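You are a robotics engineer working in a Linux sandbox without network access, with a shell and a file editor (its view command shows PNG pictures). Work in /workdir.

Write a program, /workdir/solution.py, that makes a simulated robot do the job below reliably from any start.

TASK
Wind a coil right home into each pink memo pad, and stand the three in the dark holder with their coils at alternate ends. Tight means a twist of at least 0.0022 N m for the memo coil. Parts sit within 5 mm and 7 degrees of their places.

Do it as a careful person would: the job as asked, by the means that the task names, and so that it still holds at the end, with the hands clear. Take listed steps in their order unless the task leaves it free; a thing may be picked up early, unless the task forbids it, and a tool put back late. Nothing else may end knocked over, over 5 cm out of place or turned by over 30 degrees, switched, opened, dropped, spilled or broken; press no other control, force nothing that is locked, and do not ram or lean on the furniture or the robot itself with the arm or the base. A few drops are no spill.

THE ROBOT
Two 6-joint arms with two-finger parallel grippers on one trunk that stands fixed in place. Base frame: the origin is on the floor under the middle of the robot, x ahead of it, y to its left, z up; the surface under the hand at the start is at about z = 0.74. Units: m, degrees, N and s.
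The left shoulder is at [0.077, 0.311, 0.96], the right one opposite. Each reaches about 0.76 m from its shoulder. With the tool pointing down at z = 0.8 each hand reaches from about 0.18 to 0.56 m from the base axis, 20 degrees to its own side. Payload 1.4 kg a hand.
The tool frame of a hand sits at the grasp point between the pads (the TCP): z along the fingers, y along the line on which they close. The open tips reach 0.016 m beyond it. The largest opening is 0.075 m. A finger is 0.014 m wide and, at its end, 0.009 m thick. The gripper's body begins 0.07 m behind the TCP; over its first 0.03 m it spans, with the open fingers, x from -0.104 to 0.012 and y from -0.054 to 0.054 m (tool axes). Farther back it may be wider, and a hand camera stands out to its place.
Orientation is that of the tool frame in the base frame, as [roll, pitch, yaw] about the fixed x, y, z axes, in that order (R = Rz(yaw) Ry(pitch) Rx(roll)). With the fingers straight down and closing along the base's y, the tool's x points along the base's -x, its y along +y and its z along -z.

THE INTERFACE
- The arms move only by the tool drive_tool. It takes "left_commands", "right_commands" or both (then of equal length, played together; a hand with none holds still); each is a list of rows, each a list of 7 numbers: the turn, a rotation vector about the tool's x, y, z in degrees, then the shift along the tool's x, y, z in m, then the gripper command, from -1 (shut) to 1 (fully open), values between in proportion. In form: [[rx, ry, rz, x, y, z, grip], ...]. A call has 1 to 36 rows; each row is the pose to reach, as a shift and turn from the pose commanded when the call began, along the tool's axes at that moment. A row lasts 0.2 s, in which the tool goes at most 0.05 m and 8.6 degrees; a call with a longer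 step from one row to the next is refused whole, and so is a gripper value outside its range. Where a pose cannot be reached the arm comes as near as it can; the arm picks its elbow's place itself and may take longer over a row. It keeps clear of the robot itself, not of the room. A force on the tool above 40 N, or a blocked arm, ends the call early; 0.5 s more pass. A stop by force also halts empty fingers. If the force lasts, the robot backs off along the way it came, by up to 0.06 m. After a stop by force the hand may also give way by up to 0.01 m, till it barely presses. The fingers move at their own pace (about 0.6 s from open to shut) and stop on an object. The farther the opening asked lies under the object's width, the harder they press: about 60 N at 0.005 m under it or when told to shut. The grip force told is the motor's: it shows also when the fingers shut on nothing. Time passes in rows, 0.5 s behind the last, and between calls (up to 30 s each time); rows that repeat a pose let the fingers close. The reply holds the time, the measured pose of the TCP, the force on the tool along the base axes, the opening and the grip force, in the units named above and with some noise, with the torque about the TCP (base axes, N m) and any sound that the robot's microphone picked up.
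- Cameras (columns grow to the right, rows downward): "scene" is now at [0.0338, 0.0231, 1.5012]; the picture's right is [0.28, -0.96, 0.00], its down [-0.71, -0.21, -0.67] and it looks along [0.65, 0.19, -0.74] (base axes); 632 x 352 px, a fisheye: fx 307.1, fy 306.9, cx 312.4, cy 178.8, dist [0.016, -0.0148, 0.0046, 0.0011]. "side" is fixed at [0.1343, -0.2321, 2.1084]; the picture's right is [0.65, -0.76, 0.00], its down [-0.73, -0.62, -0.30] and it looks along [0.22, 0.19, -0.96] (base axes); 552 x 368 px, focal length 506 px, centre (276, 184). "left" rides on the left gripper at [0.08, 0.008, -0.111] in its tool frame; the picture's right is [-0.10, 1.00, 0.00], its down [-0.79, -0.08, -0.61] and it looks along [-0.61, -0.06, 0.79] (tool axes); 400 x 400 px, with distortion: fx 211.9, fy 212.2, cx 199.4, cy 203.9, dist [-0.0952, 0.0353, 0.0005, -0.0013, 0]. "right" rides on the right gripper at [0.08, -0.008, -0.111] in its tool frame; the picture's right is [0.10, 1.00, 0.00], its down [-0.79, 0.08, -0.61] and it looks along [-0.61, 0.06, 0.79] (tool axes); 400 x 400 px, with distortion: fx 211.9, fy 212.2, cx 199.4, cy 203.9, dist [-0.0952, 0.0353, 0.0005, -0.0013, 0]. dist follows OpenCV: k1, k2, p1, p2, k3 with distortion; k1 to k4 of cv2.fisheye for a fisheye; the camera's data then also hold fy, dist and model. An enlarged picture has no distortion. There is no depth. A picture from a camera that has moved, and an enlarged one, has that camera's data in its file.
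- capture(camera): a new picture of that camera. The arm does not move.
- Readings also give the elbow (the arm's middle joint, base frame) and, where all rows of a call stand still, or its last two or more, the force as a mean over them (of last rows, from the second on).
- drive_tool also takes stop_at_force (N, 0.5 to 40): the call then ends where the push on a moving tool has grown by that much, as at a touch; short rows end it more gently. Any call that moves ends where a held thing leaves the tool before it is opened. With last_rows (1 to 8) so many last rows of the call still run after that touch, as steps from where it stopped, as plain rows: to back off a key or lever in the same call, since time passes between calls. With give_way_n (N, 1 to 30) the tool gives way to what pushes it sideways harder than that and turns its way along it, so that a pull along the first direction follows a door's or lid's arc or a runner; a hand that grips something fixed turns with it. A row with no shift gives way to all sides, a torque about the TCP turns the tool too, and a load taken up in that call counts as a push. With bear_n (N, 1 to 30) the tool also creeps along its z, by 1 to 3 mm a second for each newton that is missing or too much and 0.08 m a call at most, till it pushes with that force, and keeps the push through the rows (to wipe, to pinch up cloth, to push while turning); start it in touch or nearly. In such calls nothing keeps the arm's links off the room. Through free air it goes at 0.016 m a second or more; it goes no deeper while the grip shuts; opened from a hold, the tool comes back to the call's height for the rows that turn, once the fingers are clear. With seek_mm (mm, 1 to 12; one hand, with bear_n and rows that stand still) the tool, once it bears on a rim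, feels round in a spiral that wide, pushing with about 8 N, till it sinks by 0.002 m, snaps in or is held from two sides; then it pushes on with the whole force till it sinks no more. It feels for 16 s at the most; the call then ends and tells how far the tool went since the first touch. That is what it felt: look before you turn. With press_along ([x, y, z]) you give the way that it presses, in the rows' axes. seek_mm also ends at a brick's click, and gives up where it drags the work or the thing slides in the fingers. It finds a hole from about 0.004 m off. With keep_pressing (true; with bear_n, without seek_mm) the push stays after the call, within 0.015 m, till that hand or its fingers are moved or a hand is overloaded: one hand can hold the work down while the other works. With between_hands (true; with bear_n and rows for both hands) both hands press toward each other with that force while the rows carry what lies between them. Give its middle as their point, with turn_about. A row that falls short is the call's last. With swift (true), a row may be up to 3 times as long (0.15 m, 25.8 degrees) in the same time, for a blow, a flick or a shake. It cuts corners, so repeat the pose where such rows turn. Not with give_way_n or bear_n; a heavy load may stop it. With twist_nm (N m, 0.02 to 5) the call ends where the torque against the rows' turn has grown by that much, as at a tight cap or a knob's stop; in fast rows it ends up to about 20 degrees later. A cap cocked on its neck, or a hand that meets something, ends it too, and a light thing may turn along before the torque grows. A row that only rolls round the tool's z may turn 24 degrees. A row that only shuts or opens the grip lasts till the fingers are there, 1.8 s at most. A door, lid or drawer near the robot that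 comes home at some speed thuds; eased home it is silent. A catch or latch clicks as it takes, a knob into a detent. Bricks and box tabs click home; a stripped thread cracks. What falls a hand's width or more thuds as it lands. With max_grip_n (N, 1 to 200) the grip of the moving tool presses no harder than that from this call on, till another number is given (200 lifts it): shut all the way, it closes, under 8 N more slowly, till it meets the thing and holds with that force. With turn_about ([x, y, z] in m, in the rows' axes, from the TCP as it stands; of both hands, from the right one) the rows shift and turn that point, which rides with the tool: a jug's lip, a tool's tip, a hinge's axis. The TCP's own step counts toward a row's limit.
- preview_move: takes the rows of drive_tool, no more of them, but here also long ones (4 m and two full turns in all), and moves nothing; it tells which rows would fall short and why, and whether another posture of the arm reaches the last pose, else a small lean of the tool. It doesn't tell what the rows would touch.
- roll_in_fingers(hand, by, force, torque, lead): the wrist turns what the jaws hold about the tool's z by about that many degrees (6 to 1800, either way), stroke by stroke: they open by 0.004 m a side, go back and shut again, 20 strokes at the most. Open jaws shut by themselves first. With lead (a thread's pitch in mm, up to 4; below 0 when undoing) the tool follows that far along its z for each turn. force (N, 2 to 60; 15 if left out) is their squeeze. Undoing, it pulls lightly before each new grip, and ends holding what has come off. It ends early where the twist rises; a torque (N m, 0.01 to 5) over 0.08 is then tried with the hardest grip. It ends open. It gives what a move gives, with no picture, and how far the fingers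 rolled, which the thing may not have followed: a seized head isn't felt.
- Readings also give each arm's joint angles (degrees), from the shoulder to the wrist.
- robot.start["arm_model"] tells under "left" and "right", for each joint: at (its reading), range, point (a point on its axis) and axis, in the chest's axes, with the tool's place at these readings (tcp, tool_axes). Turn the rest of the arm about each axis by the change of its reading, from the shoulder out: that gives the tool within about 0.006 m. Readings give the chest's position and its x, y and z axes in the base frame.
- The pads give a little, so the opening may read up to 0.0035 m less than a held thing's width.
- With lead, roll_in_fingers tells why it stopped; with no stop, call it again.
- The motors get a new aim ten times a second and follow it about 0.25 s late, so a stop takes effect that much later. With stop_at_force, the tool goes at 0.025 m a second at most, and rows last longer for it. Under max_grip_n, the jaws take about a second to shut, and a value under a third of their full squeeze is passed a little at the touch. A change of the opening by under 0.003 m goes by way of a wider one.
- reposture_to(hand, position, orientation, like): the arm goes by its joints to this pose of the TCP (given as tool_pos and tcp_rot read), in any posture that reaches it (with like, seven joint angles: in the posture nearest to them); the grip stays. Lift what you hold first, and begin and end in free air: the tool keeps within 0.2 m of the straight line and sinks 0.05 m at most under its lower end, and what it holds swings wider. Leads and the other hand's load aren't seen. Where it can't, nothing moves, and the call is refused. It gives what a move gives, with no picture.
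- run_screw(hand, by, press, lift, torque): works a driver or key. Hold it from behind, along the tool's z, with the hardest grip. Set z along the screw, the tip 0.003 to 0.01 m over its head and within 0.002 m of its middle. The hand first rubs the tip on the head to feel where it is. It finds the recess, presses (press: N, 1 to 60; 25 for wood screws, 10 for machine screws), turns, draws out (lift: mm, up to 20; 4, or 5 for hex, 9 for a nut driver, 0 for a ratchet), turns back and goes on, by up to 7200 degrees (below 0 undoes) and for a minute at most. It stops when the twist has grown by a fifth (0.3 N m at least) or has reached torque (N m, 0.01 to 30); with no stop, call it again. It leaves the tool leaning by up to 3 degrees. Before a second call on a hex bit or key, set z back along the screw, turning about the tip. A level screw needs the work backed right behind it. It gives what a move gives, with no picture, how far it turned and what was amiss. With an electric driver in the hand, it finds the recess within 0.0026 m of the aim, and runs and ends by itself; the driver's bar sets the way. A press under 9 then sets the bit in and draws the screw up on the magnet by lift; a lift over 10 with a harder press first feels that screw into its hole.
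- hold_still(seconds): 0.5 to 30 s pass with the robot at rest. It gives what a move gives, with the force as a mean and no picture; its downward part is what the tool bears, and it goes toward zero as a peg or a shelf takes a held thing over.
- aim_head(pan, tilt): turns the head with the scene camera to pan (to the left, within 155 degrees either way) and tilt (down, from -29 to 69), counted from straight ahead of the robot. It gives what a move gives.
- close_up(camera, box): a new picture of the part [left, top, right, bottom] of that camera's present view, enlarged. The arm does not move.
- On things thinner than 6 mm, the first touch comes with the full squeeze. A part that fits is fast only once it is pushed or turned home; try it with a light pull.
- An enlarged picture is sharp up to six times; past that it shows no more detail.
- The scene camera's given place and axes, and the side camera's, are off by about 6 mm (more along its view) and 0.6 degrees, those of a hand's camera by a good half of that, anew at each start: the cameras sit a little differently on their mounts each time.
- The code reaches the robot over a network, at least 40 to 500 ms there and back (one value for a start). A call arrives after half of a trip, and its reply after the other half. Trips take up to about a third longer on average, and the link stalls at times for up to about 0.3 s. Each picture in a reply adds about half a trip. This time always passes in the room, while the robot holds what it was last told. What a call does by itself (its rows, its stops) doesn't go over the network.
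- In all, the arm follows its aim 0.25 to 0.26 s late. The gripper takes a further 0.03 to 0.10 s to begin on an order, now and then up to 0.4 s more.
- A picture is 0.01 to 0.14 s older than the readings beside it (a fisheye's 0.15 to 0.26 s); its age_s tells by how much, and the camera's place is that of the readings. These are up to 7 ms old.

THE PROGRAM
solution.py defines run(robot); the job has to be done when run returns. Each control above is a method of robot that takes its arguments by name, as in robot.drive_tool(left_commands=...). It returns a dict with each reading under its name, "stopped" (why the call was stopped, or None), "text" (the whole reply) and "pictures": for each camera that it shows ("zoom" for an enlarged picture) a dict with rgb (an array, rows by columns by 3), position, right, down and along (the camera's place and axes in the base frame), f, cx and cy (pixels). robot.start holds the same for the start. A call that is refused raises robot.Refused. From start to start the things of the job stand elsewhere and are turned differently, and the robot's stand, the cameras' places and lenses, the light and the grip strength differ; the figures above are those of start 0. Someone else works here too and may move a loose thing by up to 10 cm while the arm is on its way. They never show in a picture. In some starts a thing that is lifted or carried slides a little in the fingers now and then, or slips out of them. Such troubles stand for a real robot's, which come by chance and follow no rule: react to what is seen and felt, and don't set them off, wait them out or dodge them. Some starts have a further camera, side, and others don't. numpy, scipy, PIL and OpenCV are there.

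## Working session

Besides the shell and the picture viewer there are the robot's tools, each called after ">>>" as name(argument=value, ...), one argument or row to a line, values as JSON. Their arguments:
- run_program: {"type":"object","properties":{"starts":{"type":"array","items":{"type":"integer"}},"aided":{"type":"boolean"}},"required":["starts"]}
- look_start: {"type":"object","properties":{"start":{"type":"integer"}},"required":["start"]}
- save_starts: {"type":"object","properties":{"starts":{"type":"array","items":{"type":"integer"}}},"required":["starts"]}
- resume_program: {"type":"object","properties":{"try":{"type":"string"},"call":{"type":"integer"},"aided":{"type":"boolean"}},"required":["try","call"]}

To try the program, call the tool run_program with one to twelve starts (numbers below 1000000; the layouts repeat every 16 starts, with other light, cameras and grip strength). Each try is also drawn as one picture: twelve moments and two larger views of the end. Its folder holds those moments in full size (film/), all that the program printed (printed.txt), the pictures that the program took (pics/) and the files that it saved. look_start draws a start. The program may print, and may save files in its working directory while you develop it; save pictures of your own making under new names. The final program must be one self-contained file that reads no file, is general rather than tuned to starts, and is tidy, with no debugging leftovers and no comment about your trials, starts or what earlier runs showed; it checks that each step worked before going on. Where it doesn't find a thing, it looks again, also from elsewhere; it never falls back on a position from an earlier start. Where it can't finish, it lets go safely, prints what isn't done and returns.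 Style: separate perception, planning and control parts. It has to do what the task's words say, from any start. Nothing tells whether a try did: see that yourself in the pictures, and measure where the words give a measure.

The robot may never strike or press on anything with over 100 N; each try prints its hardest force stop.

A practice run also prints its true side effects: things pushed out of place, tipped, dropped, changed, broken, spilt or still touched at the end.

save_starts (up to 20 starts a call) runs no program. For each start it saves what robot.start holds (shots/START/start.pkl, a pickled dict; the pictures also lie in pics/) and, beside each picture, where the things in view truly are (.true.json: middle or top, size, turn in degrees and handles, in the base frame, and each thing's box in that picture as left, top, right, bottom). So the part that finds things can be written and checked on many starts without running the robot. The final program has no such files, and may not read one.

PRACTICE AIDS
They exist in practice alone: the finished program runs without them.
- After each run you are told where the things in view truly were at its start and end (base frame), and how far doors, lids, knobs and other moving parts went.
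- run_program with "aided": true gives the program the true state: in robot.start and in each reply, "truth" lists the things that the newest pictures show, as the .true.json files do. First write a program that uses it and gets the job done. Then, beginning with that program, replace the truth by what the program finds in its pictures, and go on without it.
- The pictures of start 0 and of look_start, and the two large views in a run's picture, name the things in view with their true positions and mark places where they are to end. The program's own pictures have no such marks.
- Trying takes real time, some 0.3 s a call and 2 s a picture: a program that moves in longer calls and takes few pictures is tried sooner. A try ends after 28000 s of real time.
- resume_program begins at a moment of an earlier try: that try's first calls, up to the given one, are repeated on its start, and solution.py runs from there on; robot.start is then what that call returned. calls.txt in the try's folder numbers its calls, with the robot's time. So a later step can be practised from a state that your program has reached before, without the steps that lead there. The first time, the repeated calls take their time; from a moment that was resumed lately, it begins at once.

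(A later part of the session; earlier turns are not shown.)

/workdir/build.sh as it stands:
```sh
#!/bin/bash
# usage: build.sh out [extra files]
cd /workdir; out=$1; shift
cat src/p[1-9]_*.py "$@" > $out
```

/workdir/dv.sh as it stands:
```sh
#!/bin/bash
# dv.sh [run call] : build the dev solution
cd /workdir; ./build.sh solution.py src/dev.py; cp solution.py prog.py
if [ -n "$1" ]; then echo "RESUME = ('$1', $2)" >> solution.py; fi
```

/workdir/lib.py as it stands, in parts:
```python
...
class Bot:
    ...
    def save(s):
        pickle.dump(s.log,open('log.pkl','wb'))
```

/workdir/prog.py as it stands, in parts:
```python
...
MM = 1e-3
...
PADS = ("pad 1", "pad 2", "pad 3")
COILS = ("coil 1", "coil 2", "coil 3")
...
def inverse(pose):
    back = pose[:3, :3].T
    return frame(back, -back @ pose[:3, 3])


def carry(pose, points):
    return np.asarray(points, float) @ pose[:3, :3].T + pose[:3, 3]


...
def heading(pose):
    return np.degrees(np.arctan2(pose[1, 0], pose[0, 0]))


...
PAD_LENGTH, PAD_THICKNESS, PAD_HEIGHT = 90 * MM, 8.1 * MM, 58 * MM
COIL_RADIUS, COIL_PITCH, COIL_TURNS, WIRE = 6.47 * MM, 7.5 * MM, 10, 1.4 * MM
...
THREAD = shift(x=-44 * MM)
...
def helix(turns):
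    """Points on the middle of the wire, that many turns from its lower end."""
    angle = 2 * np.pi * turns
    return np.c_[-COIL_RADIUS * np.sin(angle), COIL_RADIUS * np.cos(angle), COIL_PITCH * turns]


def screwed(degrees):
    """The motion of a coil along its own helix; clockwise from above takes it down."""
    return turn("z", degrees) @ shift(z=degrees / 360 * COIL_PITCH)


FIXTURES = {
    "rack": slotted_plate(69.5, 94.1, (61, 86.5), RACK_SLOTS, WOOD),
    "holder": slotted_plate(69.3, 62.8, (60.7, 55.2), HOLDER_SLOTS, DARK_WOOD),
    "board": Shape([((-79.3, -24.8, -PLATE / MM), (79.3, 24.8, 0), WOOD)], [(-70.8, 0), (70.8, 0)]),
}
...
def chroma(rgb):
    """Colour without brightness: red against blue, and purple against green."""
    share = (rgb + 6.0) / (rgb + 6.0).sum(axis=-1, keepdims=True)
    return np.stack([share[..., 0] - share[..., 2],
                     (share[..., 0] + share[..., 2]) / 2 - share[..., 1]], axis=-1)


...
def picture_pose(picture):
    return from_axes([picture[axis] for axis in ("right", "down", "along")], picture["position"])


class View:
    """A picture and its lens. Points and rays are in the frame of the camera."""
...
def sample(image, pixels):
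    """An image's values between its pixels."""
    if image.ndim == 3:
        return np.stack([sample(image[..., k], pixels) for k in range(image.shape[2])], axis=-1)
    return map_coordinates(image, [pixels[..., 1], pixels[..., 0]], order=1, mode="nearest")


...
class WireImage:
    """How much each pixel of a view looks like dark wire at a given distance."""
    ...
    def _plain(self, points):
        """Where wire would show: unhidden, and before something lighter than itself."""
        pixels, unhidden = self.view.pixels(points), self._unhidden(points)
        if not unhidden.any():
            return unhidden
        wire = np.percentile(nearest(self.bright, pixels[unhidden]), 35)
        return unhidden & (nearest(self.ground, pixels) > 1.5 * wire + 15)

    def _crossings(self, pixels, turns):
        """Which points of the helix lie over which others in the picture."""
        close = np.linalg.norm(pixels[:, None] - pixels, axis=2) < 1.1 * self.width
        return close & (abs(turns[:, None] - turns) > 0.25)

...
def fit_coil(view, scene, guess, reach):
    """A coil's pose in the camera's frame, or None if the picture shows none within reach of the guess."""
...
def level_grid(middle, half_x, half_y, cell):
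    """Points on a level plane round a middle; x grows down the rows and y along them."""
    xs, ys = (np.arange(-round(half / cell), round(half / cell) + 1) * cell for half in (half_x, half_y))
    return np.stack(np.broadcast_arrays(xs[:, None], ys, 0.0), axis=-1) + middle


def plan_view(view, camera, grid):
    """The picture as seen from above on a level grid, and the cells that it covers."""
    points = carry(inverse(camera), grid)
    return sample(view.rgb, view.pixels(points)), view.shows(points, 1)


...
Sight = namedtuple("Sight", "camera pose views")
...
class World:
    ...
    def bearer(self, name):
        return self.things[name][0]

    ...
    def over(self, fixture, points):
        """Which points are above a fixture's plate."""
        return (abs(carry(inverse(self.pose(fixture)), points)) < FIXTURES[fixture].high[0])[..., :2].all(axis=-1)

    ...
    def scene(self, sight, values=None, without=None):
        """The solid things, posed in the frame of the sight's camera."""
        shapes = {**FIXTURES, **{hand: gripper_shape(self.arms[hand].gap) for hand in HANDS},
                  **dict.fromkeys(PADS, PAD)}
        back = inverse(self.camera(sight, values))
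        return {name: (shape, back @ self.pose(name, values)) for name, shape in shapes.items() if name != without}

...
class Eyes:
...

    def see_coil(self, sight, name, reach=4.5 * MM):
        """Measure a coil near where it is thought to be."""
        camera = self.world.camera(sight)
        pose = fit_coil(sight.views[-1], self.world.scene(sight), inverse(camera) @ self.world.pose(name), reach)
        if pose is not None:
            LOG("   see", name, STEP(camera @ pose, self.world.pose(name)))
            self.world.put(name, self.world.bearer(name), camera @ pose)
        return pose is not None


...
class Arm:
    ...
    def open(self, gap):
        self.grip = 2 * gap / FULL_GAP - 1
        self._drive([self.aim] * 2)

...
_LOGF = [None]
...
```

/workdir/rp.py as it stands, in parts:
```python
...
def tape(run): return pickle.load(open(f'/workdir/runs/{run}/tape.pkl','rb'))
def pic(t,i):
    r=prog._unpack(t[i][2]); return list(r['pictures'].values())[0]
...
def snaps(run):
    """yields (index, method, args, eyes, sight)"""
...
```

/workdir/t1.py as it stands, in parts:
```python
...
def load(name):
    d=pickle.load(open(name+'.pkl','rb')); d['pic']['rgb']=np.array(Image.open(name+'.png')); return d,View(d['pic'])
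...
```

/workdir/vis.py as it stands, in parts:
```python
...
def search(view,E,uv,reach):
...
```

```bash
cd /workdir && python3 ph3.py 027; for s in 10 22; do echo == $s; n=$(grep -n FAULT runs/027_start$s/log.txt | tail -1 | cut -d: -f1); tail -n +$n runs/027_start$s/log.txt | grep -v "observe\|drive\|capture" | cut -c1-200 | head -24; done; cat rp.py
```

```text
027_start0 1 -70.0 -> -37.0 bind coil 2 pad 2 Strokes(lean=15, first=70, las
027_start0 2 -31.0 -> -28.0 take pad 3 right [ 0. 0. 0.04 -0. 10. 0. ]
027_start1 2 seq [-66, -66, -66, -66, -66, -66] [' wind 361 175 200', ' wind 175 -66 200', ' wind -66 -67 200', ' wind -66 -67 200']
027_start12 0 -80.0 -> -73.0 take pad 1 right [ 0. 0. 0.04 -0. 20. 0. ]
027_start12 1 -68.0 -> -56.0 take pad 2 left [ 0. 0. 0.04 -0. 15. 0. ]
027_start15 1 -71.0 -> -66.0 take pad 2 right [ 0. 0. 0.04 180. 20. 0. ]
027_start2 0 seq [-65, -65, -65, -65, -65, -65] [' wind 299 146 170', ' wind 146 -4 170', ' wind -4 -5 170', ' wind -4 -5 170']
027_start2 1 -70.0 -> -65.0 take pad 2 right [ 0. 0. 0.04 180. 20. 0. ]
027_start22 1 seq [-65, -65, -64, -65, -65, -65] [' wind 351 168 200', ' wind 168 -18 200', ' wind -18 -64 200', ' wind -18 -64 200']
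36 coils
== 10
FAULT slip pad 3 7 21 [ 0.33  0.24  0.83  0.14 10.25 -0.04]
      #425 close_up {'camera': 'scene', 'box': [173, 187, 307, 321]}
        truth  pad [0.464, -0.154, 0.781] y0.0 t0 f0.752;  pad [0.465, 0.18, 0.781] y-1.0 t0 f0.752;  pad [0.34, 0.236, 0.769] y0.0 t0 f0.74; coil [0.42, -0.154, 0.792] y-70.0 t0 f0.754; coil [0.421, 
passing left [0.3  0.02 0.74] -59.99999999999999
take pad 3 left [ 0.    0.    0.04 -0.   10.    0.  ]
      #430 close_up {'camera': 'left', 'box': [115, 57, 268, 210]}
        truth  pad [0.464, -0.154, 0.781] y0.0 t0 f0.752;  pad [0.465, 0.18, 0.781] y-1.0 t0 f0.752;  pad [0.34, 0.236, 0.769] y0.0 t0 f0.74; coil [0.42, -0.154, 0.792] y-70.0 t0 f0.754; coil [0.421, 
      fit [0 0 0] [76 95  0] deg [0. 0. 0.] mm [0. 0. 0.]
      fit [0 1 0] [75 95  0] deg [-0.05 -0.    0.41] mm [ 2.97  3.56 -0.  ]
      fit [0 1 0] [50 95  0] deg [-0.02  0.    0.49] mm [-3.01  1.27 -0.  ]
      fit [0 1 0] [76 95  0] deg [-0.05 -0.    0.15] mm [ 8.96  3.62 -0.01]
      fit [2 1 0] [44 95  0] deg [-0.01 -0.    0.53] mm [-9.5   0.16 -0.03]
      fit [0 0 0] [47 95 12] deg [0. 0. 0.] mm [15.  0. -0.]
      fit [0 1 0] [38 90  0] deg [-0. -0. -0.] mm [-15.     0.07  -0.  ]
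      #432 close_up {'camera': 'left', 'box': [115, 56, 269, 210]}
        truth  pad [0.464, -0.154, 0.781] y0.0 t0 f0.752;  pad [0.465, 0.18, 0.781] y-1.0 t0 f0.752;  pad [0.34, 0.236, 0.769] y0.0 t0 f0.74; coil [0.42, -0.154, 0.792] y-70.0 t0 f0.754; coil [0.421, 
      fit [0 0 0] [110  95   0] deg [0. 0. 0.] mm [0. 0. 0.]
      fit [0 1 0] [55 95  0] deg [-0.02  0.    0.4 ] mm [ 2.99  1.25 -0.  ]
      fit [0 1 0] [52 95  0] deg [-0.   -0.   -0.07] mm [-3.    0.35 -0.  ]
      fit [0 1 0] [57 95  0] deg [-0.   -0.   -0.11] mm [ 9.   0.3 -0. ]
      fit [1 1 0] [47 95  0] deg [ 0.   -0.   -0.38] mm [-9.91  0.28 -0.05]
      fit [0 0 0] [61 95  2] deg [0. 0. 0.] mm [15. -0.  0.]
      fit [0 1 0] [43 92  0] deg [-0.   -0.   -0.02] mm [-15.     0.36  -0.  ]
      #435 close_up {'camera': 'left', 'box': [141, 56, 288, 203]}
== 22
FAULT slip pad 1 9 29 [ 0.37 -0.01  0.83 -0.7  24.64 -0.44]
      #393 close_up {'camera': 'scene', 'box': [273, 168, 407, 302]}
        truth  pad [0.37, 0.002, 0.769] y0.0 t0 f0.74;  pad [0.51, 0.08, 0.781] y-1.0 t0 f0.752;  pad [0.506, 0.135, 0.781] y-1.0 t0 f0.752; coil [0.326, 0.002, 0.78] y-68.0 t0 f0.742; coil [0.466, 0.
take pad 1 right [ 0.    0.    0.04 -0.   10.    0.  ]
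      #398 close_up {'camera': 'right', 'box': [130, 48, 289, 207]}
        truth  pad [0.37, 0.002, 0.769] y0.0 t0 f0.74;  pad [0.51, 0.08, 0.781] y-1.0 t0 f0.752;  pad [0.506, 0.135, 0.781] y-1.0 t0 f0.752; coil [0.326, 0.002, 0.78] y-68.0 t0 f0.742; coil [0.466, 0.
      fit [0 2 0] [67 95  0] deg [ 0.  -0.   1.1] mm [-0.07 -0.3   0.  ]
      fit [0 2 0] [65 95  0] deg [ 0.   -0.    1.13] mm [ 2.93 -0.25  0.  ]
      fit [0 2 0] [69 95  0] deg [ 0.   -0.    1.08] mm [-3.06 -0.34  0.  ]
      fit [0 2 0] [62 95  0] deg [ 0.   -0.    1.17] mm [ 8.93 -0.14  0.  ]
      fit [0 2 0] [73 95  0] deg [ 0.01 -0.    1.01] mm [-9.06 -0.42  0.  ]
      fit [0 2 0] [50 94  0] deg [ 0.   -0.    1.19] mm [14.93 -0.03  0.  ]
      fit [0 0 0] [97 91  0] deg [0. 0. 0.] mm [-15.   0.   0.]
      #400 close_up {'camera': 'right', 'box': [128, 48, 287, 207]}
        truth  pad [0.37, 0.002, 0.769] y0.0 t0 f0.74;  pad [0.51, 0.08, 0.781] y-1.0 t0 f0.752;  pad [0.506, 0.135, 0.781] y-1.0 t0 f0.752; coil [0.326, 0.002, 0.78] y-68.0 t0 f0.742; coil [0.466, 0.
      fit [0 3 0] [80 95  0] deg [0.04 0.   2.88] mm [ 0.16 -2.69  0.  ]
      fit [0 3 0] [80 95  0] deg [0.04 0.   2.88] mm [ 3.15 -2.55  0.  ]
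      fit [0 3 0] [80 95  0] deg [0.04 0.   2.89] mm [-2.83 -2.85  0.  ]
      fit [0 3 0] [80 95  0] deg [0.03 0.   2.91] mm [ 9.14 -2.26  0.  ]
      fit [0 2 0] [80 95  0] deg [0.04 0.   2.9 ] mm [-8.82 -3.13  0.  ]
      fit [0 2 0] [74 94  0] deg [0.03 0.   2.93] mm [15.12 -1.96  0.  ]
      fit [0 0 0] [96 91  0] deg [0. 0. 0.] mm [-15.  -0.   0.]
      #403 close_up {'camera': 'right', 'box': [144, 59, 279, 194]}
        truth  pad [0.37, 0.002, 0.769] y0.0 t0 f0.74;  pad [0.51, 0.08, 0.781] y-1.0 t0 f0.752;  pad [0.506, 0.135, 0.781] y-1.0 t0 f0.752; coil [0.326, 0.002, 0.78] y-68.0 t0 f0.742; coil [0.466, 0.
"""offline replay of a run's tape through the present program"""
import sys,pickle,io,contextlib
import prog
from prog import *
from PIL import Image
def tape(run): return pickle.load(open(f'/workdir/runs/{run}/tape.pkl','rb'))
def pic(t,i):
    r=prog._unpack(t[i][2]); return list(r['pictures'].values())[0]
def sheet(t,idx,out='/tmp/m1.png',cols=4,size=500):
    ims=[]
    for i in idx:
        im=pic(t,i)['rgb']; h,w=im.shape[:2]; s=size/max(h,w)
        a=np.zeros((size,size,3),np.uint8); b=cv2.resize(im,(int(w*s),int(h*s)),interpolation=cv2.INTER_CUBIC); a[:b.shape[0],:b.shape[1]]=b
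        cv2.putText(a,str(i),(5,18),0,.6,(255,255,0),2); ims.append(a)
    while len(ims)%cols: ims.append(ims[0]*0)
    Image.fromarray(np.vstack([np.hstack(ims[k:k+cols]) for k in range(0,len(ims),cols)])).save(out)
def replay(run,n=10**6,quiet=False):
    t=tape(run); p=Proxy(None,t,n); j=Job(p)
    try:
        with contextlib.redirect_stdout(io.StringIO() if quiet else sys.stdout): j.run()
    except EndOfTape: pass
    return j
def main():
    t=tape(sys.argv[1])
    if len(sys.argv)>2: sheet(t,[int(a) for a in sys.argv[2:]])
    else: print([(i,c[0][:3]) for i,c in enumerate(t) if c[0] in('capture','close_up')])
def snaps(run):
    """yields (index, method, args, eyes, sight)"""
    t=tape(run); start=prog._unpack(t[0][2])
    for i,m,a,st in pickle.load(open(f'/workdir/runs/{run}/snaps.pkl','rb')):
        def make(i=i,st=st):
            import copy
            w=World(start); st=copy.deepcopy(st)
            w.values,w.covariance,w.things,w.playing=st['values'],st['covariance'],st['things'],st['playing']
            w.arms={h:ArmState(*x) for h,x in st['arms'].items()}
            k=i
            while t[k][0]!='capture': k-=1
            pose=picture_pose(pic(t,k))
            return Eyes(None,w),Sight(t[k][1]['camera'],pose,[View(pic(t,j),pose) for j in range(k,i+1) if t[j][0] in('capture','close_up')]),t[i][2].get('truth')
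        yield i,m,a,make
if __name__=='__main__': main()
```

```bash
cd /workdir && ./dv.sh && python3 - <<'E'
import rp, numpy as np, cv2
from PIL import Image
ims=[]
for run,idx in (("027_start10",[425,430]),("027_start22",[393,398])):
    t=rp.tape(run)
    for i in idx: ims.append(cv2.resize(rp.pic(t,i)['rgb'],(450,450),interpolation=cv2.INTER_CUBIC))
Image.fromarray(np.hstack(ims)).save('/tmp/m1.png')
E
for s in 15 2; do python3 - $s <<'E'
import sys,re
on=False; out=[]
for l in open(f'/workdir/runs/027_start{sys.argv[1]}/log.txt'):
    if l.startswith('take pad 2 right'): on=True
    if not on: continue
    if 'truth' in l:
        th=re.findall(r'(pad|coil) \[([-\d.]+), ([-\d.]+), ([-\d.]+)\] y([-\d.]+) t(\d+)',l)
        if len(th)==6: out.append("   %s | %s"%(th[1][1:],th[4][1:]))
    elif re.match('take|FAULT|lying|bind',l): out.append(l.strip()[:70])
print("\n".join(out[:14]))
E
done
```

```text
take pad 2 right [  0.     0.     0.04 180.    20.     0.  ]
   ('0.303', '0.026', '0.769', '-78.0', '0') | ('0.294', '0.069', '0.78', '-149.0', '0')
FAULT tip pad 2 0.13971668547687666 20
   ('0.265', '0.008', '0.746', '-94.0', '90') | ('0.256', '0.053', '0.747', '-94.0', '90')
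   ('0.265', '0.008', '0.746', '-94.0', '90') | ('0.256', '0.053', '0.747', '-94.0', '90')
lying the fallen pad left [  0.25   0.     0.75 -94.99  -1.69  -0.63] 
   ('0.265', '0.008', '0.746', '-94.0', '90') | ('0.256', '0.053', '0.747', '-94.0', '90')
   ('0.306', '0.038', '0.746', '2.0', '90') | ('0.262', '0.025', '0.747', '2.0', '90')
lying the fallen pad's coil left [  0.25  -0.01   0.75 -89.7  -24.87  
   ('0.306', '0.038', '0.746', '2.0', '90') | ('0.262', '0.025', '0.747', '2.0', '90')
   ('0.306', '0.059', '0.769', '-5.0', '0') | ('0.262', '0.063', '0.78', '-71.0', '0')
take pad 2 left [ 0.    0.    0.04 -0.   10.    0.  ]
   ('0.306', '0.059', '0.769', '-5.0', '0') | ('0.262', '0.063', '0.78', '-71.0', '0')
   ('0.303', '0.026', '0.819', '-78.0', '0') | ('0.294', '0.069', '0.83', '-144.0', '0')
take pad 2 right [  0.     0.     0.04 180.    20.     0.  ]
   ('0.35', '0.02', '0.769', '-79.0', '0') | ('0.342', '0.063', '0.78', '-149.0', '0')
FAULT tip pad 2 0.9422541818646658 20
   ('0.363', '-0.167', '0.746', '-177.0', '90') | ('0.407', '-0.153', '0.747', '-177.0', '90')
   ('0.363', '-0.167', '0.746', '-177.0', '90') | ('0.407', '-0.153', '0.747', '-177.0', '90')
lying the fallen pad right [ 0.36 -0.17  0.75  1.84 16.53 -0.63] [  0.
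   ('0.363', '-0.167', '0.746', '-177.0', '90') | ('0.407', '-0.153', '0.747', '-177.0', '90')
   ('0.342', '-0.007', '0.746', '-19.0', '90') | ('0.297', '-0.003', '0.747', '-19.0', '90')
lying the fallen pad's coil left [   0.28   -0.03    0.75 -110.01  -25
   ('0.342', '-0.007', '0.746', '-19.0', '90') | ('0.297', '-0.003', '0.747', '-19.0', '90')
   ('0.349', '0.015', '0.769', '-26.0', '0') | ('0.31', '0.035', '0.781', '-91.0', '0')
   ('0.349', '0.015', '0.769', '-26.0', '0') | ('0.31', '0.035', '0.781', '-91.0', '0')
take pad 2 right [  0.     0.     0.04 180.    20.     0.  ]
   ('0.349', '0.015', '0.769', '-26.0', '0') | ('0.31', '0.035', '0.781', '-91.0', '0')
```

View /tmp/m1.png

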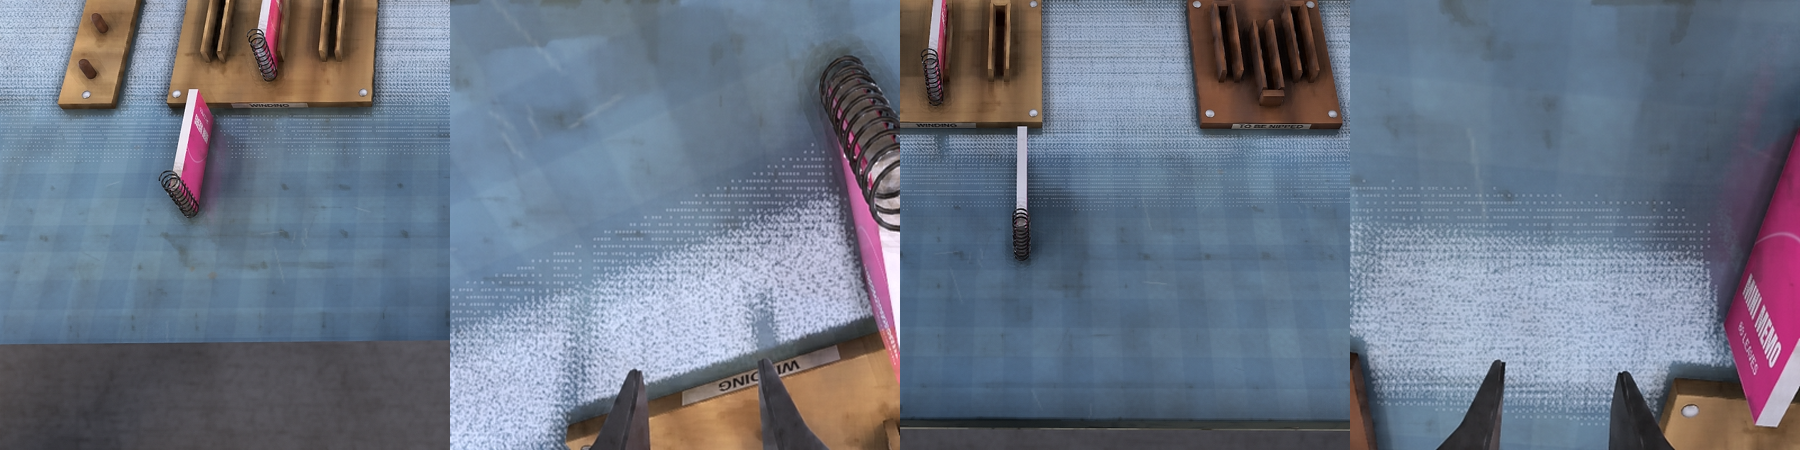

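```bash
cd /workdir && cat > dbg1.py <<'E'
import rp, prog, pickle, numpy as np, cv2, sys
from prog import *
from PIL import Image
prog._LOGF[0]=open('/dev/null','w')
ims=[]
for run,i in (("027_start10",425),("027_start22",393)):
    t=rp.tape(run)
    for j,m,a,make in rp.snaps(run):
        if j>i: break
    eyes,_,truth=make(); w=eyes.world
    pose=picture_pose(rp.pic(t,i-1)); sight=Sight("scene",pose,[View(rp.pic(t,k),pose) for k in (i-1,i)])
    name=a[0]
    grid = level_grid((*w.pose(name)[:2, 3], w.pose("table")[2, 3]), 0.16, 0.16, 1.5 * MM)
    view,camera=sight.views[-1],w.camera(sight)
    under=~np.any([w.over(f, grid) for f in FIXTURES], axis=0)
    for height in (5 * MM, PAD_HEIGHT / 2, PAD_HEIGHT - 3 * MM):
        rgb, covered = plan_view(view, camera, grid + (0, 0, height))
        tone, bright = chroma(rgb), rgb.max(axis=-1)
        cloth = np.median(tone[covered], axis=0)
        m = covered & (np.linalg.norm(tone - cloth, axis=-1) > 0.07) & (bright > 0.6 * np.median(bright))
        under &= m
        ims.append(np.dstack([m*255]*3).astype(np.uint8))
    ims.append(np.dstack([under*255]*3).astype(np.uint8))
Image.fromarray(np.vstack([np.hstack(ims[:4]),np.hstack(ims[4:])])).resize((1290,645)).save('/tmp/m1.png')
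E
python3 dbg1.py; sed -n '/^def chroma/,/^$/p' src/p2_perception.py; sed -n '/^class WireImage/,/^def fit_pad/p' src/p2_perception.py
```

```text
def chroma(rgb):
    """Colour without brightness: red against blue, and purple against green."""
    share = (rgb + 6.0) / (rgb + 6.0).sum(axis=-1, keepdims=True)
    return np.stack([share[..., 0] - share[..., 2],
                     (share[..., 0] + share[..., 2]) / 2 - share[..., 1]], axis=-1)

class WireImage:
    """How much each pixel of a view looks like dark wire at a given distance."""

    STEPS = 36

    def __init__(self, view, scene, distance):
        self.view, self.scene = view, scene
        self.width = WIRE * view.focal[0] / max(distance, 0.05)
        size = 2 * int(1.5 * self.width + 0.5) + 1
        self.bright = cv2.GaussianBlur(view.rgb.max(axis=2), (0, 0), 0.6)
        self.ground = cv2.morphologyEx(self.bright, cv2.MORPH_CLOSE,
                                       cv2.getStructuringElement(cv2.MORPH_ELLIPSE, (size, size)))
        dark = np.clip((self.ground - self.bright) / (self.ground + 10) / 0.45, 0, 1)
        self.dark = cv2.GaussianBlur(dark, (0, 0), 0.3 * self.width)

    def _unhidden(self, points):
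        return self.view.shows(points) & (cast(self.scene, points)[0] > 0.995)

    def _plain(self, points):
        """Where wire would show: unhidden, and before something lighter than itself."""
        pixels, unhidden = self.view.pixels(points), self._unhidden(points)
        if not unhidden.any():
            return unhidden
        wire = np.percentile(nearest(self.bright, pixels[unhidden]), 35)
        return unhidden & (nearest(self.ground, pixels) > 1.5 * wire + 15)

    def _crossings(self, pixels, turns):
        """Which points of the helix lie over which others in the picture."""
        close = np.linalg.norm(pixels[:, None] - pixels, axis=2) < 1.1 * self.width
        return close & (abs(turns[:, None] - turns) > 0.25)

    def best_shift(self, pose, reach):
        """The pose within reach of the given one whose helix covers the most wire."""
        points = carry(pose, helix(np.arange(0, COIL_TURNS, 1 / 17)))
        points = points[self._unhidden(points)]
        if len(points) < 20:
            return pose
        sideways = np.arange(-reach, reach + 1e-6, 0.75 * MM)
        shifts = np.array(list(product(sideways, sideways, np.arange(-5, 5) * COIL_PITCH / 10))) @ pose[:3, :3].T
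        score = nearest(self.dark, self.view.pixels(points + shifts[:, None])).mean(axis=1)
        return shift(*shifts[score.argmax()]) @ pose

    def find_wire(self, pose, reach):
        """Look across the helix, where it does not cross itself, for the middle of the wire."""
        turns = np.arange(0.1, COIL_TURNS - 0.1, 1 / self.STEPS)
        points = carry(pose, helix(turns))
        tangents = carry(pose, helix(turns + 1e-3)) - points
        pixels, normals, _ = self.view.across(points, tangents / np.linalg.norm(tangents, axis=1)[:, None])
        keep = self._plain(points) & ~self._crossings(pixels, turns).any(axis=1)
        pixels, normals = pixels[keep], normals[keep]
        steps = np.linspace(-1, 1, 21) * reach * self.width / 4
        profile = sample(self.dark, pixels[:, None] + steps[:, None] * normals[:, None])
        rows, best = np.arange(len(profile)), profile[:, 1:-1].argmax(axis=1) + 1
        left, peak, right = (profile[rows, best + k] for k in (-1, 0, 1))
        good = (peak > 0.4) & (peak >= left) & (peak >= right)
        offset = steps[best] + (steps[1] - steps[0]) * (right - left) / np.maximum(4 * peak - 2 * (left + right), 1e-6)
        found = pixels + offset[:, None] * normals
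        return Marks(self.view, "coil", helix(turns[keep][good]), normals[good], found[good], len(good))

    def best_ends(self, pose):
        """Screw the pose along its helix until the wire's ends match the picture."""
        spare, length = 3 * self.STEPS, COIL_TURNS * self.STEPS
        turns = np.arange(-spare, length + spare) / self.STEPS
        points = carry(pose, helix(turns))
        pixels, outward = self.view.pixels(points), abs(turns - COIL_TURNS / 2)
        covered = (self._crossings(pixels, turns) & (outward < outward[:, None])).any(axis=1)
        evidence = np.clip((sample(self.dark, pixels) - 0.4) / 0.25, -1, 1) * (self._plain(points) & ~covered)
        score = np.convolve(evidence, np.ones(length), "valid")
        degrees = np.arange(-spare, spare + 1) * 360 / self.STEPS
        best = (score - abs(degrees) / 90).argmax()
        LOG("   plain", round(score[best] - score[abs(degrees - degrees[best]) >= 50].max(), 1))
        return pose @ screwed(degrees[best])


def fit_coil(view, scene, guess, reach):
    """A coil's pose in the camera's frame, or None if the picture shows none within reach of the guess."""
    middle = shift(z=COIL_LENGTH / 2)
    image = WireImage(view, scene, (guess @ middle)[2, 3])
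    pose = image.best_shift(guess, reach)
    for reaches in ((4, 4, 3), (3, 2)):
        def poses_of(values, pivot=pose @ middle):
            return {"coil": pivot @ nudge(values) @ inverse(middle)}

        fit = adjust(lambda values, span: [image.find_wire(poses_of(values)["coil"], span)], poses_of,
                     np.zeros(6), np.diag(spread((4, 4, 0.5), 3 * MM) ** -2), np.zeros(6), reaches)
        pose = image.best_ends(poses_of(fit.values)["coil"])
    LOG("   coil", fit.agreeing, fit.sought)
    return pose if fit.agreeing[0] > max(25, 0.6 * fit.sought[0]) else None


def fit_pad(views, scene, guesses, pivot, doubt, bound=None):
```

View /tmp/m1.png

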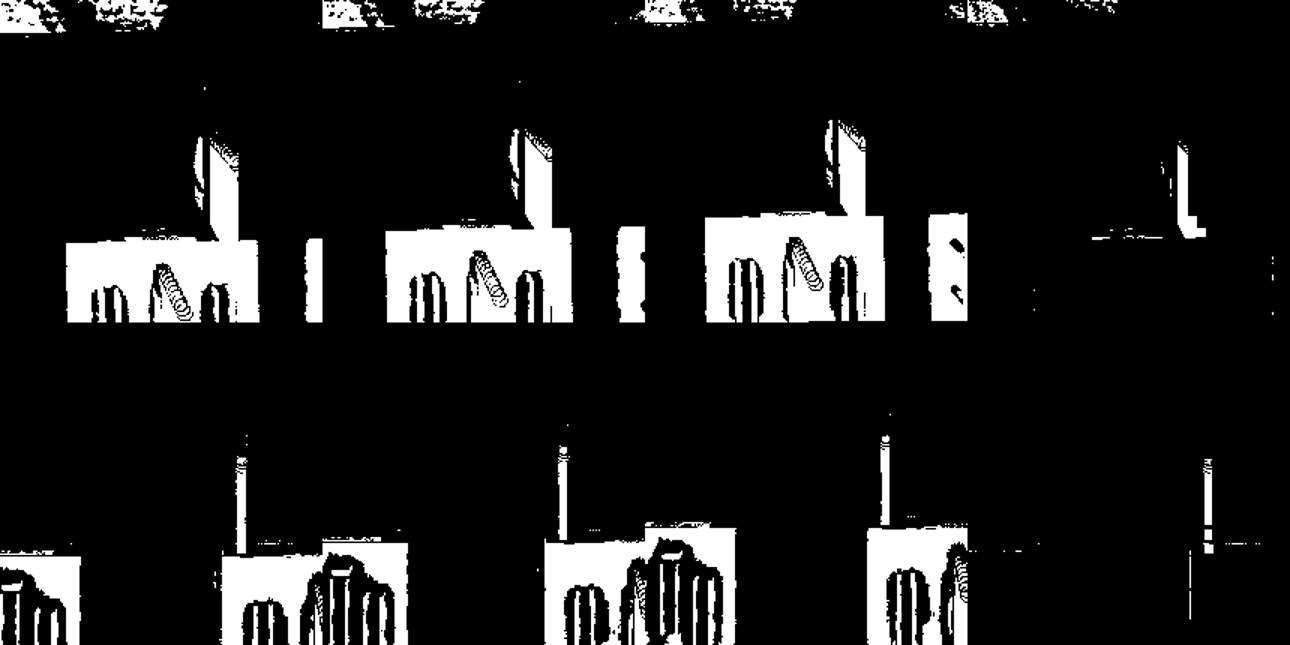

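```bash
cd /workdir && cat > ev2.py <<'E'
"""ev2.py RUN pad_index from_pattern nth n : the story of one pad"""
import sys,re
run,k,pat,nth,n=sys.argv[1],int(sys.argv[2]),sys.argv[3],int(sys.argv[4]),int(sys.argv[5])
out=[]; seen=0; last=None; idx=''
for l in open(f'/workdir/runs/{run}/log.txt'):
    if re.search(pat,l): seen+=1
    if seen<=nth: continue
    m=re.match(r'\s+#(\d+) close_up',l)
    if m: idx=m.group(1)
    if 'truth' in l:
        th=re.findall(r'(pad|coil) \[([-\d.]+), ([-\d.]+), ([-\d.]+)\] y([-\d.]+) t(\d+)',l)
        s="      %s | %s"%(" ".join(th[k][1:])," ".join(th[3+k][1:])) if len(th)==6 else "      "+str(th)[:150]
        if s!=last: out.append(s+"  #"+idx)
        last=s
    elif re.match(r'take|FAULT|lying|bind|passing|   search|   wind|   home|   down|   in slot'+(sys.argv[6] if len(sys.argv)>6 else ''),l) or 'stopped in' in l: out.append(re.sub(r'\s+',' ',l.strip())[:130])
print("\n".join(out[:n]))
E
echo 12; python3 ev2.py 027_start12 1 "bind coil 2" 1 16 "|   coil on|   plain"; echo 5;  python3 ev2.py 027_start5 0 FAULT 0 30 "|   see"
```

```text
12
bind coil 2 pad 2 Strokes(lean=25, first=80, last=-70)
      0.516 -0.27 0.781 -180.0 0 | 0.56 -0.27 0.793 125.0 0  #780
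plain 4.7
plain 4.7
coil on thread deg [-0.05 0.42 47.02] mm [-0.5 -0.14 3.44]
      0.515 -0.27 0.781 179.0 0 | 0.559 -0.271 0.792 111.0 0  #786
plain 2.3
plain 2.4
coil on thread deg [ 0.44 -0.49 66.92] mm [-0.04 0.82 3.46]
wind 40 41 150
      0.514 -0.27 0.781 179.0 0 | 0.558 -0.271 0.792 112.0 0  #792
plain 0.9
plain 0.8
coil on thread deg [ 0.27 -0.58 95.61] mm [-0.16 1.08 3.84]
      0.514 -0.27 0.781 179.0 0 | 0.558 -0.271 0.792 111.0 0  #799
plain -2.7
5
FAULT tip pad 1 0.861157891944742 20
      0.386 0.047 0.746 -51.0 90 | 0.367 0.088 0.747 -51.0 90  #377
search pad 1 [367.39 34.15 747.85] 129.2894058227539 False
see pad 1 deg [-137.27 -114.02 0.1 ] mm [ 0.9 -0.18 -3.85]
lying the fallen pad left [ 0.39 0.05 0.75 -49.86 -1.55 -0.05] [ 0.34 0.01 0.75 20. 0. 0. ]
see pad 1 deg [0.09 0.29 0.13] mm [-1.75 -1.13 3.24]
      0.341 0.006 0.746 19.0 90 | 0.296 0.002 0.747 19.0 90  #397
see pad 1 deg [-0.74 1.49 -0.17] mm [ 2.65 3.57 -0.89]
lying the fallen pad left [ 0.34 0.01 0.75 19.83 -1.65 -0.19] [ 0.34 0.01 0.75 20. 0. 0. ]
see pad 1 deg [-0.43 0.12 -0.04] mm [0.1 0.04 0.01]
      0.338 0.004 0.746 20.0 90 | 0.292 0.0 0.747 20.0 90  #417
see pad 1 deg [-0.76 1.5 0.53] mm [-0.71 1.52 -0.88]
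lying the fallen pad left [ 0.34 0.01 0.75 20.53 -1.67 -0.2 ] [ 0.34 0.01 0.75 20. 0. 0. ]
see pad 1 deg [-0.56 -0.12 -0.02] mm [ 0.61 -0.23 -0.06]
      0.338 0.004 0.746 20.0 90 | 0.293 0.0 0.747 20.0 90  #438
see pad 1 deg [-0.98 1.3 0.61] mm [ 0.36 1.44 -0.96]
search pad 1 [331.92 35.48 748.29] 20.772254943847656 False
see pad 1 deg [168.08 63.58 -2.71] mm [ 21.1 -54.07 -3.8 ]
lying the fallen pad left [ 0.34 0.01 0.75 20.67 -1.73 -0.27] [ 0.34 0.01 0.75 20. 0. 0. ]
see pad 1 deg [ 0.07 -0.29 -0.13] mm [-0.89 0.4 2.81]
      0.338 0.003 0.746 20.0 90 | 0.293 -0.001 0.747 20.0 90  #464
see pad 1 deg [-0.9 1.23 0.49] mm [ 0.36 0.82 -0.96]
lying the fallen pad left [ 0.34 0.01 0.75 20.5 -1.47 -0.42] [ 0.34 0.01 0.75 20. 0. 0. ]
see pad 1 deg [-0.22 0.16 -0.05] mm [ 0.44 -0.09 -0.39]
drive left 6 deg [ 0.06 0.13 -0.1 ] mm [-1.77 -0.3 -0.19] [-0.4 -0.2 0.7] 0.0367 stopped in row 6 (left hand): the held thing left
      0.338 0.003 0.746 20.0 90 | 0.292 -0.002 0.747 20.0 90  #479
search pad 1 [330.94 34.55 748.2 ] 21.801406860351562 False
see pad 1 deg [167.18 66.01 -2.68] mm [ 21.86 -53.89 -3.9 ]
lying the fallen pad's coil right [ 0.29 0.03 0.75 111.29 -25.25 1.71] [ 0.31 -0.04 0.81 111.29 65. 0. ]
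see pad 1 deg [ 0.29 -0.48 0.45] mm [ 0.43 0.29 13.95]
```

```bash
cd /workdir && python3 rp.py 027_start12 780 786 792 799; python3 ev2.py 027_start2 2 "bind coil 3" 1 22 "|   coil on|   plain"; for s in 0 12 14; do echo == $s; grep -n "drive.* 0.000[0-9] $\|drive.* 0.0 $" runs/027_start$s/log.txt | cut -d: -f1 | tr '\n' ' '; done
```

```text
bind coil 3 pad 3 Strokes(lean=15, first=90, last=-90)
      0.514 -0.186 0.781 0.0 0 | 0.47 -0.186 0.796 129.0 0  #764
plain 0.0
plain 0.0
coil on thread deg [ -0.4 0.07 151.19] mm [-0.1 -0.21 5.65]
      0.513 -0.187 0.781 0.0 0 | 0.469 -0.186 0.792 -51.0 0  #770
plain 1.3
plain 1.7
coil on thread deg [ -0.17 0.11 -165.04] mm [ 0.08 -0.72 5.26]
wind 146 128 180
      0.513 -0.186 0.781 -1.0 0 | 0.469 -0.185 0.792 -52.0 0  #776
plain 1.5
plain 1.5
coil on thread deg [ 0.3 0.09 -32.9 ] mm [ 0.17 -0.75 0.13]
      0.514 -0.186 0.781 -1.0 0 | 0.47 -0.185 0.792 -52.0 0  #783
plain 0.7
plain 0.7
coil on thread deg [ -0.56 0.35 -162.89] mm [-0.12 -0.91 4.6 ]
home 96
bind coil 3 pad 3 Strokes(lean=15, first=90, last=-90)
plain 2.3
plain 2.3
== 0
888 1374 1808 1972 2403 == 12
866 1330 1479 1731 == 14
778 1059 1442 
```

View /tmp/m1.png

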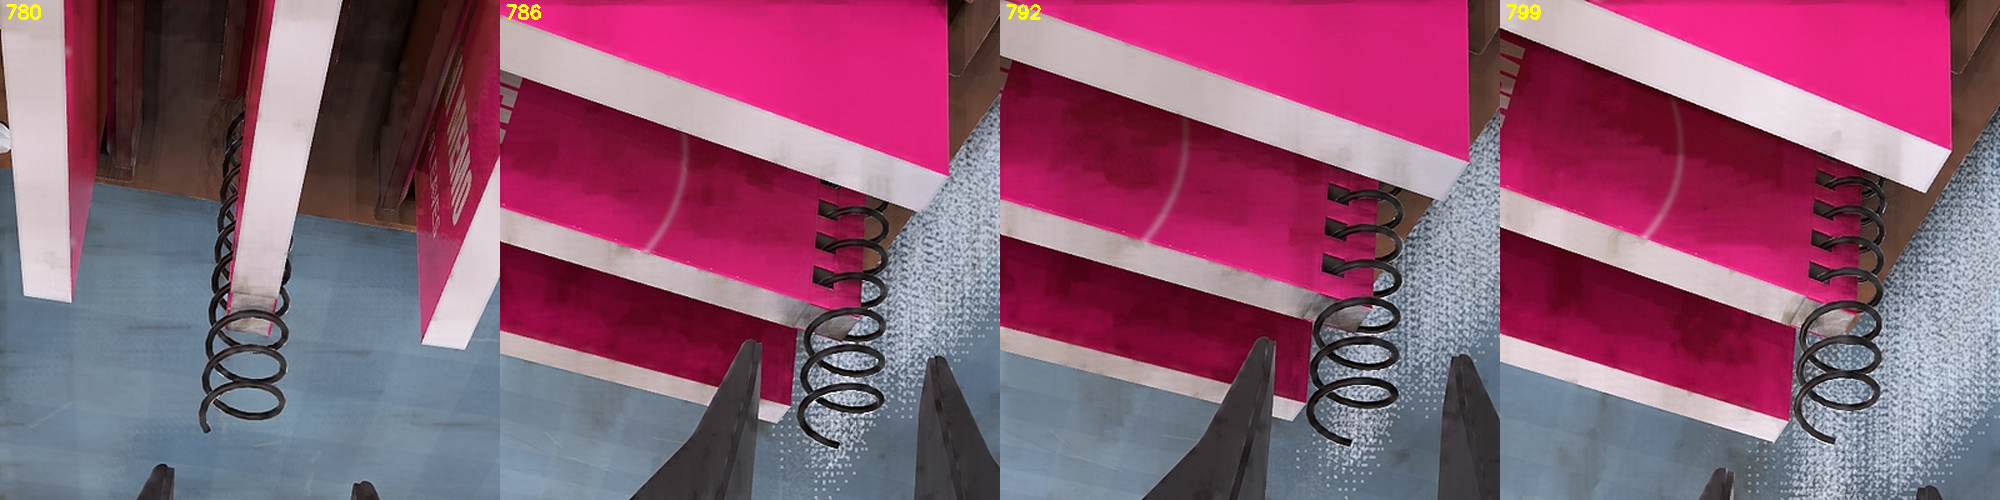

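```bash
cd /workdir && cat > ends.py <<'E'
"""ends.py RUN... : error of the coil's measured turn against the truth, old and new evidence"""
import sys, rp, prog, numpy as np, cv2, pickle
from prog import *
prog._LOGF[0]=open('/dev/null','w')
old=WireImage.best_ends
def make_new(level, width):
    def best_ends(self, pose):
        spare, length = 3 * self.STEPS, COIL_TURNS * self.STEPS
        turns = np.arange(-spare, length + spare) / self.STEPS
        points = carry(pose, helix(turns))
        pixels, outward = self.view.pixels(points), abs(turns - COIL_TURNS / 2)
        covered = (self._crossings(pixels, turns) & (outward < outward[:, None])).any(axis=1)
        dark = sample(self.dark, pixels); plain = self._plain(points) & ~covered
        evidence = np.clip((dark - level) / width, -1, 1) * plain
        score = np.convolve(evidence, np.ones(length), "valid")
        degrees = np.arange(-spare, spare + 1) * 360 / self.STEPS
        best = (score - abs(degrees) / 90).argmax()
        return pose @ screwed(degrees[best])
    return best_ends
variants={"old":old,"0.55":make_new(0.55,0.2),"0.65":make_new(0.65,0.15)}
rows=[]
for run in sys.argv[2:]:
    for i,m,a,make in rp.snaps(run):
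        if m!="see_coil": continue
        eyes,sight,truth=make(); w=eyes.world; name=a[0]
        if w.bearer(name) not in PADS or truth is None: continue
        coils=[t for t in truth if "coil" in t["name"]]; pads=[t for t in truth if "pad" in t["name"]]
        k=COILS.index(name)
        if len(coils)<3 or len(pads)<3: continue
        true_z=coils[k]["centre"][2]-pads[k]["centre"][2]; true_yaw=coils[k]["yaw"]-pads[k]["yaw"]+90
        if true_z>0.03: continue
        cam=w.camera(sight); e=[]
        for v,f in variants.items():
            WireImage.best_ends=f
            p=fit_coil(sight.views[-1],w.scene(sight),inverse(cam)@w.pose(name),4.5*MM)
            if p is None: e.append(np.nan); continue
            r=inverse(w.pose(w.bearer(name))@THREAD)@cam@p
            d=(heading(r)-true_yaw+180)%360-180
            dz=r[2,3]-(true_z+0.029-0.0375)
            e.append(d+360*round((dz/COIL_PITCH*360-d)/360))
        rows.append((run,i,sight.camera,e))
pickle.dump(rows,open(sys.argv[1],'wb'))
E
(timeout 570 python3 ends.py /tmp/e_a.pkl 027_start12 027_start2 027_start0 027_start1 027_start4 027_start5 & timeout 570 python3 ends.py /tmp/e_b.pkl 027_start13 027_start14 027_start15 027_start10 027_start22 027_start3; wait); cat > /tmp/es.py <<'E'
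import pickle,numpy as np
rows=pickle.load(open('/tmp/e_a.pkl','rb'))+pickle.load(open('/tmp/e_b.pkl','rb'))
for cam in ('left','right'):
    E=np.array([r[3] for r in rows if r[2]==cam]); print(cam,len(E),'nan',np.isnan(E).sum(0),'median',np.nanmedian(E,0).round(),'>20',(abs(E)>20).sum(0),'>45',(abs(E)>45).sum(0),'>90',(abs(E)>90).sum(0))
for r in rows:
    if np.nanmax(np.abs(r[3]))>45: print(r[:3],np.round(r[3]))
E
python3 /tmp/es.py
```

```text
left 245 nan [0 0 0] median [1. 4. 5.] >20 [82  9  0] >45 [69  8  0] >90 [0 0 0]
right 144 nan [0 0 0] median [4. 4. 4.] >20 [60 39 30] >45 [45 27 16] >90 [7 0 1]
('027_start12', 254, 'left') [-60.  -0.  -0.]
('027_start12', 260, 'left') [-60.  -0.  -0.]
('027_start12', 266, 'left') [-61.   9.   9.]
('027_start12', 273, 'left') [-51. -51.  -1.]
('027_start12', 367, 'left') [-54.   6.   6.]
('027_start12', 373, 'left') [-64.  -4.   6.]
('027_start12', 379, 'left') [-64.   6.   6.]
('027_start12', 386, 'left') [-54.   6.   6.]
('027_start12', 792, 'right') [73. 23.  3.]
('027_start12', 799, 'right') [154.   4.   4.]
('027_start12', 816, 'right') [62. 12. 12.]
('027_start12', 823, 'right') [533.  13.   3.]
('027_start12', 847, 'right') [151.  11.   1.]
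('027_start12', 871, 'right') [139.   9.   9.]
('027_start12', 895, 'right') [152.   2.   2.]
('027_start2', 764, 'right') [-68. -68. -68.]
('027_start2', 770, 'right') [156.   6.   6.]
('027_start2', 776, 'right') [-72.  18.  38.]
('027_start2', 783, 'right') [158.  -2.   8.]
('027_start2', 794, 'right') [-79.   1.  21.]
('027_start2', 800, 'right') [-79. -79.  11.]
('027_start2', 806, 'right') [-79. -69.   1.]
('027_start0', 281, 'left') [-55.  -5.   5.]
('027_start0', 287, 'left') [-56.   4.   4.]
('027_start0', 293, 'left') [-56.  -6.   4.]
('027_start0', 300, 'left') [-46.   4.   4.]
('027_start1', 266, 'left') [-82.   8.   8.]
('027_start1', 272, 'left') [-60. -50.  -0.]
('027_start1', 278, 'left') [-60. -50.  -0.]
('027_start1', 285, 'left') [-50. -40.  -0.]
('027_start1', 373, 'left') [-68.   2.   2.]
('027_start1', 379, 'left') [-68.   2.   2.]
('027_start1', 385, 'left') [-68.   2.   2.]
('027_start1', 660, 'right') [-57. -57. -57.]
('027_start1', 666, 'right') [-57. -57. -57.]
('027_start1', 672, 'right') [-57. -57. -57.]
('027_start1', 719, 'right') [-58. -58.   2.]
('027_start1', 725, 'right') [-58. -58.   2.]
('027_start1', 731, 'right') [-57. -57. -57.]
('027_start1', 738, 'right') [-58.   2.   2.]
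('027_start4', 349, 'left') [-56.   4.   4.]
('027_start4', 355, 'left') [-56. -56.   4.]
('027_start4', 361, 'left') [-56.   4.   4.]
('027_start4', 368, 'left') [-56.   4.   4.]
('027_start4', 565, 'right') [  9. -61. -61.]
('027_start4', 623, 'right') [-51. -51.   9.]
('027_start4', 629, 'right') [-51. -41. -41.]
('027_start4', 635, 'right') [-51. -51. -41.]
('027_start5', 130, 'left') [-54.   6.   6.]
('027_start5', 136, 'left') [-54.   6.   6.]
('027_start5', 142, 'left') [-54.  -4.   6.]
('027_start5', 239, 'left') [-67.   3.   3.]
('027_start5', 245, 'left') [-67.   3.   3.]
('027_start5', 251, 'left') [-67.   3.   3.]
('027_start5', 340, 'left') [-54.  -4.   6.]
('027_start5', 346, 'left') [-55.  -5.   5.]
('027_start5', 352, 'left') [-55.   5.   5.]
('027_start5', 359, 'left') [-45.   5.   5.]
('027_start5', 881, 'right') [-50. -50. -50.]
('027_start5', 887, 'right') [-49. -49. -49.]
('027_start5', 893, 'right') [-49. -49. -49.]
('027_start5', 933, 'right') [-52. -52.  -2.]
('027_start5', 939, 'right') [-51. -51. -41.]
('027_start5', 945, 'right') [-62. -52. -52.]
('027_start13', 114, 'left') [-57.   3.   3.]
('027_start13', 120, 'left') [-57.   3.   3.]
('027_start13', 214, 'left') [-57.   3.   3.]
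('027_start13', 220, 'left') [-57.   3.   3.]
('027_start13', 226, 'left') [-57.   3.   3.]
('027_start13', 318, 'left') [-58.   2.   2.]
('027_start13', 324, 'left') [-58.   2.   2.]
('027_start13', 330, 'left') [-58. -58.   2.]
('027_start13', 682, 'right') [55. 55. 55.]
('027_start13', 740, 'right') [-52. -52.   8.]
('027_start13', 746, 'right') [-52. -52.   8.]
('027_start13', 752, 'right') [-52. -52.   8.]
('027_start13', 759, 'right') [-52.   8.   8.]
('027_start14', 212, 'left') [-62.   8.   8.]
('027_start14', 218, 'left') [-62.   8.   8.]
('027_start14', 224, 'left') [-62.   8.   8.]
('027_start14', 231, 'left') [-52.   8.   8.]
('027_start14', 315, 'left') [-57.   3.   3.]
('027_start14', 321, 'left') [-57. -57.   3.]
('027_start14', 327, 'left') [-57.   3.   3.]
('027_start14', 334, 'left') [-57.   3.   3.]
('027_start14', 611, 'right') [-57. -57. -57.]
('027_start14', 617, 'right') [-57.   3.   3.]
('027_start14', 663, 'right') [-54. -44.   6.]
('027_start14', 669, 'right') [-54. -44. 126.]
('027_start14', 675, 'right') [-54. -44.   6.]
('027_start15', 216, 'left') [-62.  -2.  -2.]
('027_start15', 222, 'left') [-62.  -2.   8.]
('027_start15', 228, 'left') [-62.  -2.  -2.]
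('027_start15', 324, 'left') [-62. -52.  -2.]
('027_start15', 330, 'left') [-62.  -2.  -2.]
('027_start15', 336, 'left') [-62.  -2.  -2.]
('027_start15', 653, 'right') [-45. -45. -45.]
('027_start15', 659, 'right') [-46. -46. -46.]
('027_start15', 665, 'right') [-46. -46. -46.]
('027_start15', 723, 'right') [-50. -50. -40.]
('027_start15', 730, 'right') [-51.   9.   9.]
('027_start10', 219, 'left') [-60.  -0.  -0.]
('027_start10', 225, 'left') [-59.   1.  11.]
('027_start10', 231, 'left') [-59.   1.   1.]
('027_start10', 238, 'left') [-49.   1.   1.]
('027_start10', 324, 'left') [-58.   2.   2.]
('027_start10', 330, 'left') [-58. -48.   2.]
('027_start10', 336, 'left') [-57.   3.   3.]
('027_start22', 263, 'left') [-61.  -1.  -1.]
('027_start22', 269, 'left') [-62.  -2.  -2.]
('027_start3', 230, 'left') [-62.   8.   8.]
('027_start3', 236, 'left') [-63.   7.   7.]
('027_start3', 320, 'left') [-60.  -0.  10.]
('027_start3', 326, 'left') [-60.  -0.  -0.]
('027_start3', 332, 'left') [-60.  -0.  10.]
```

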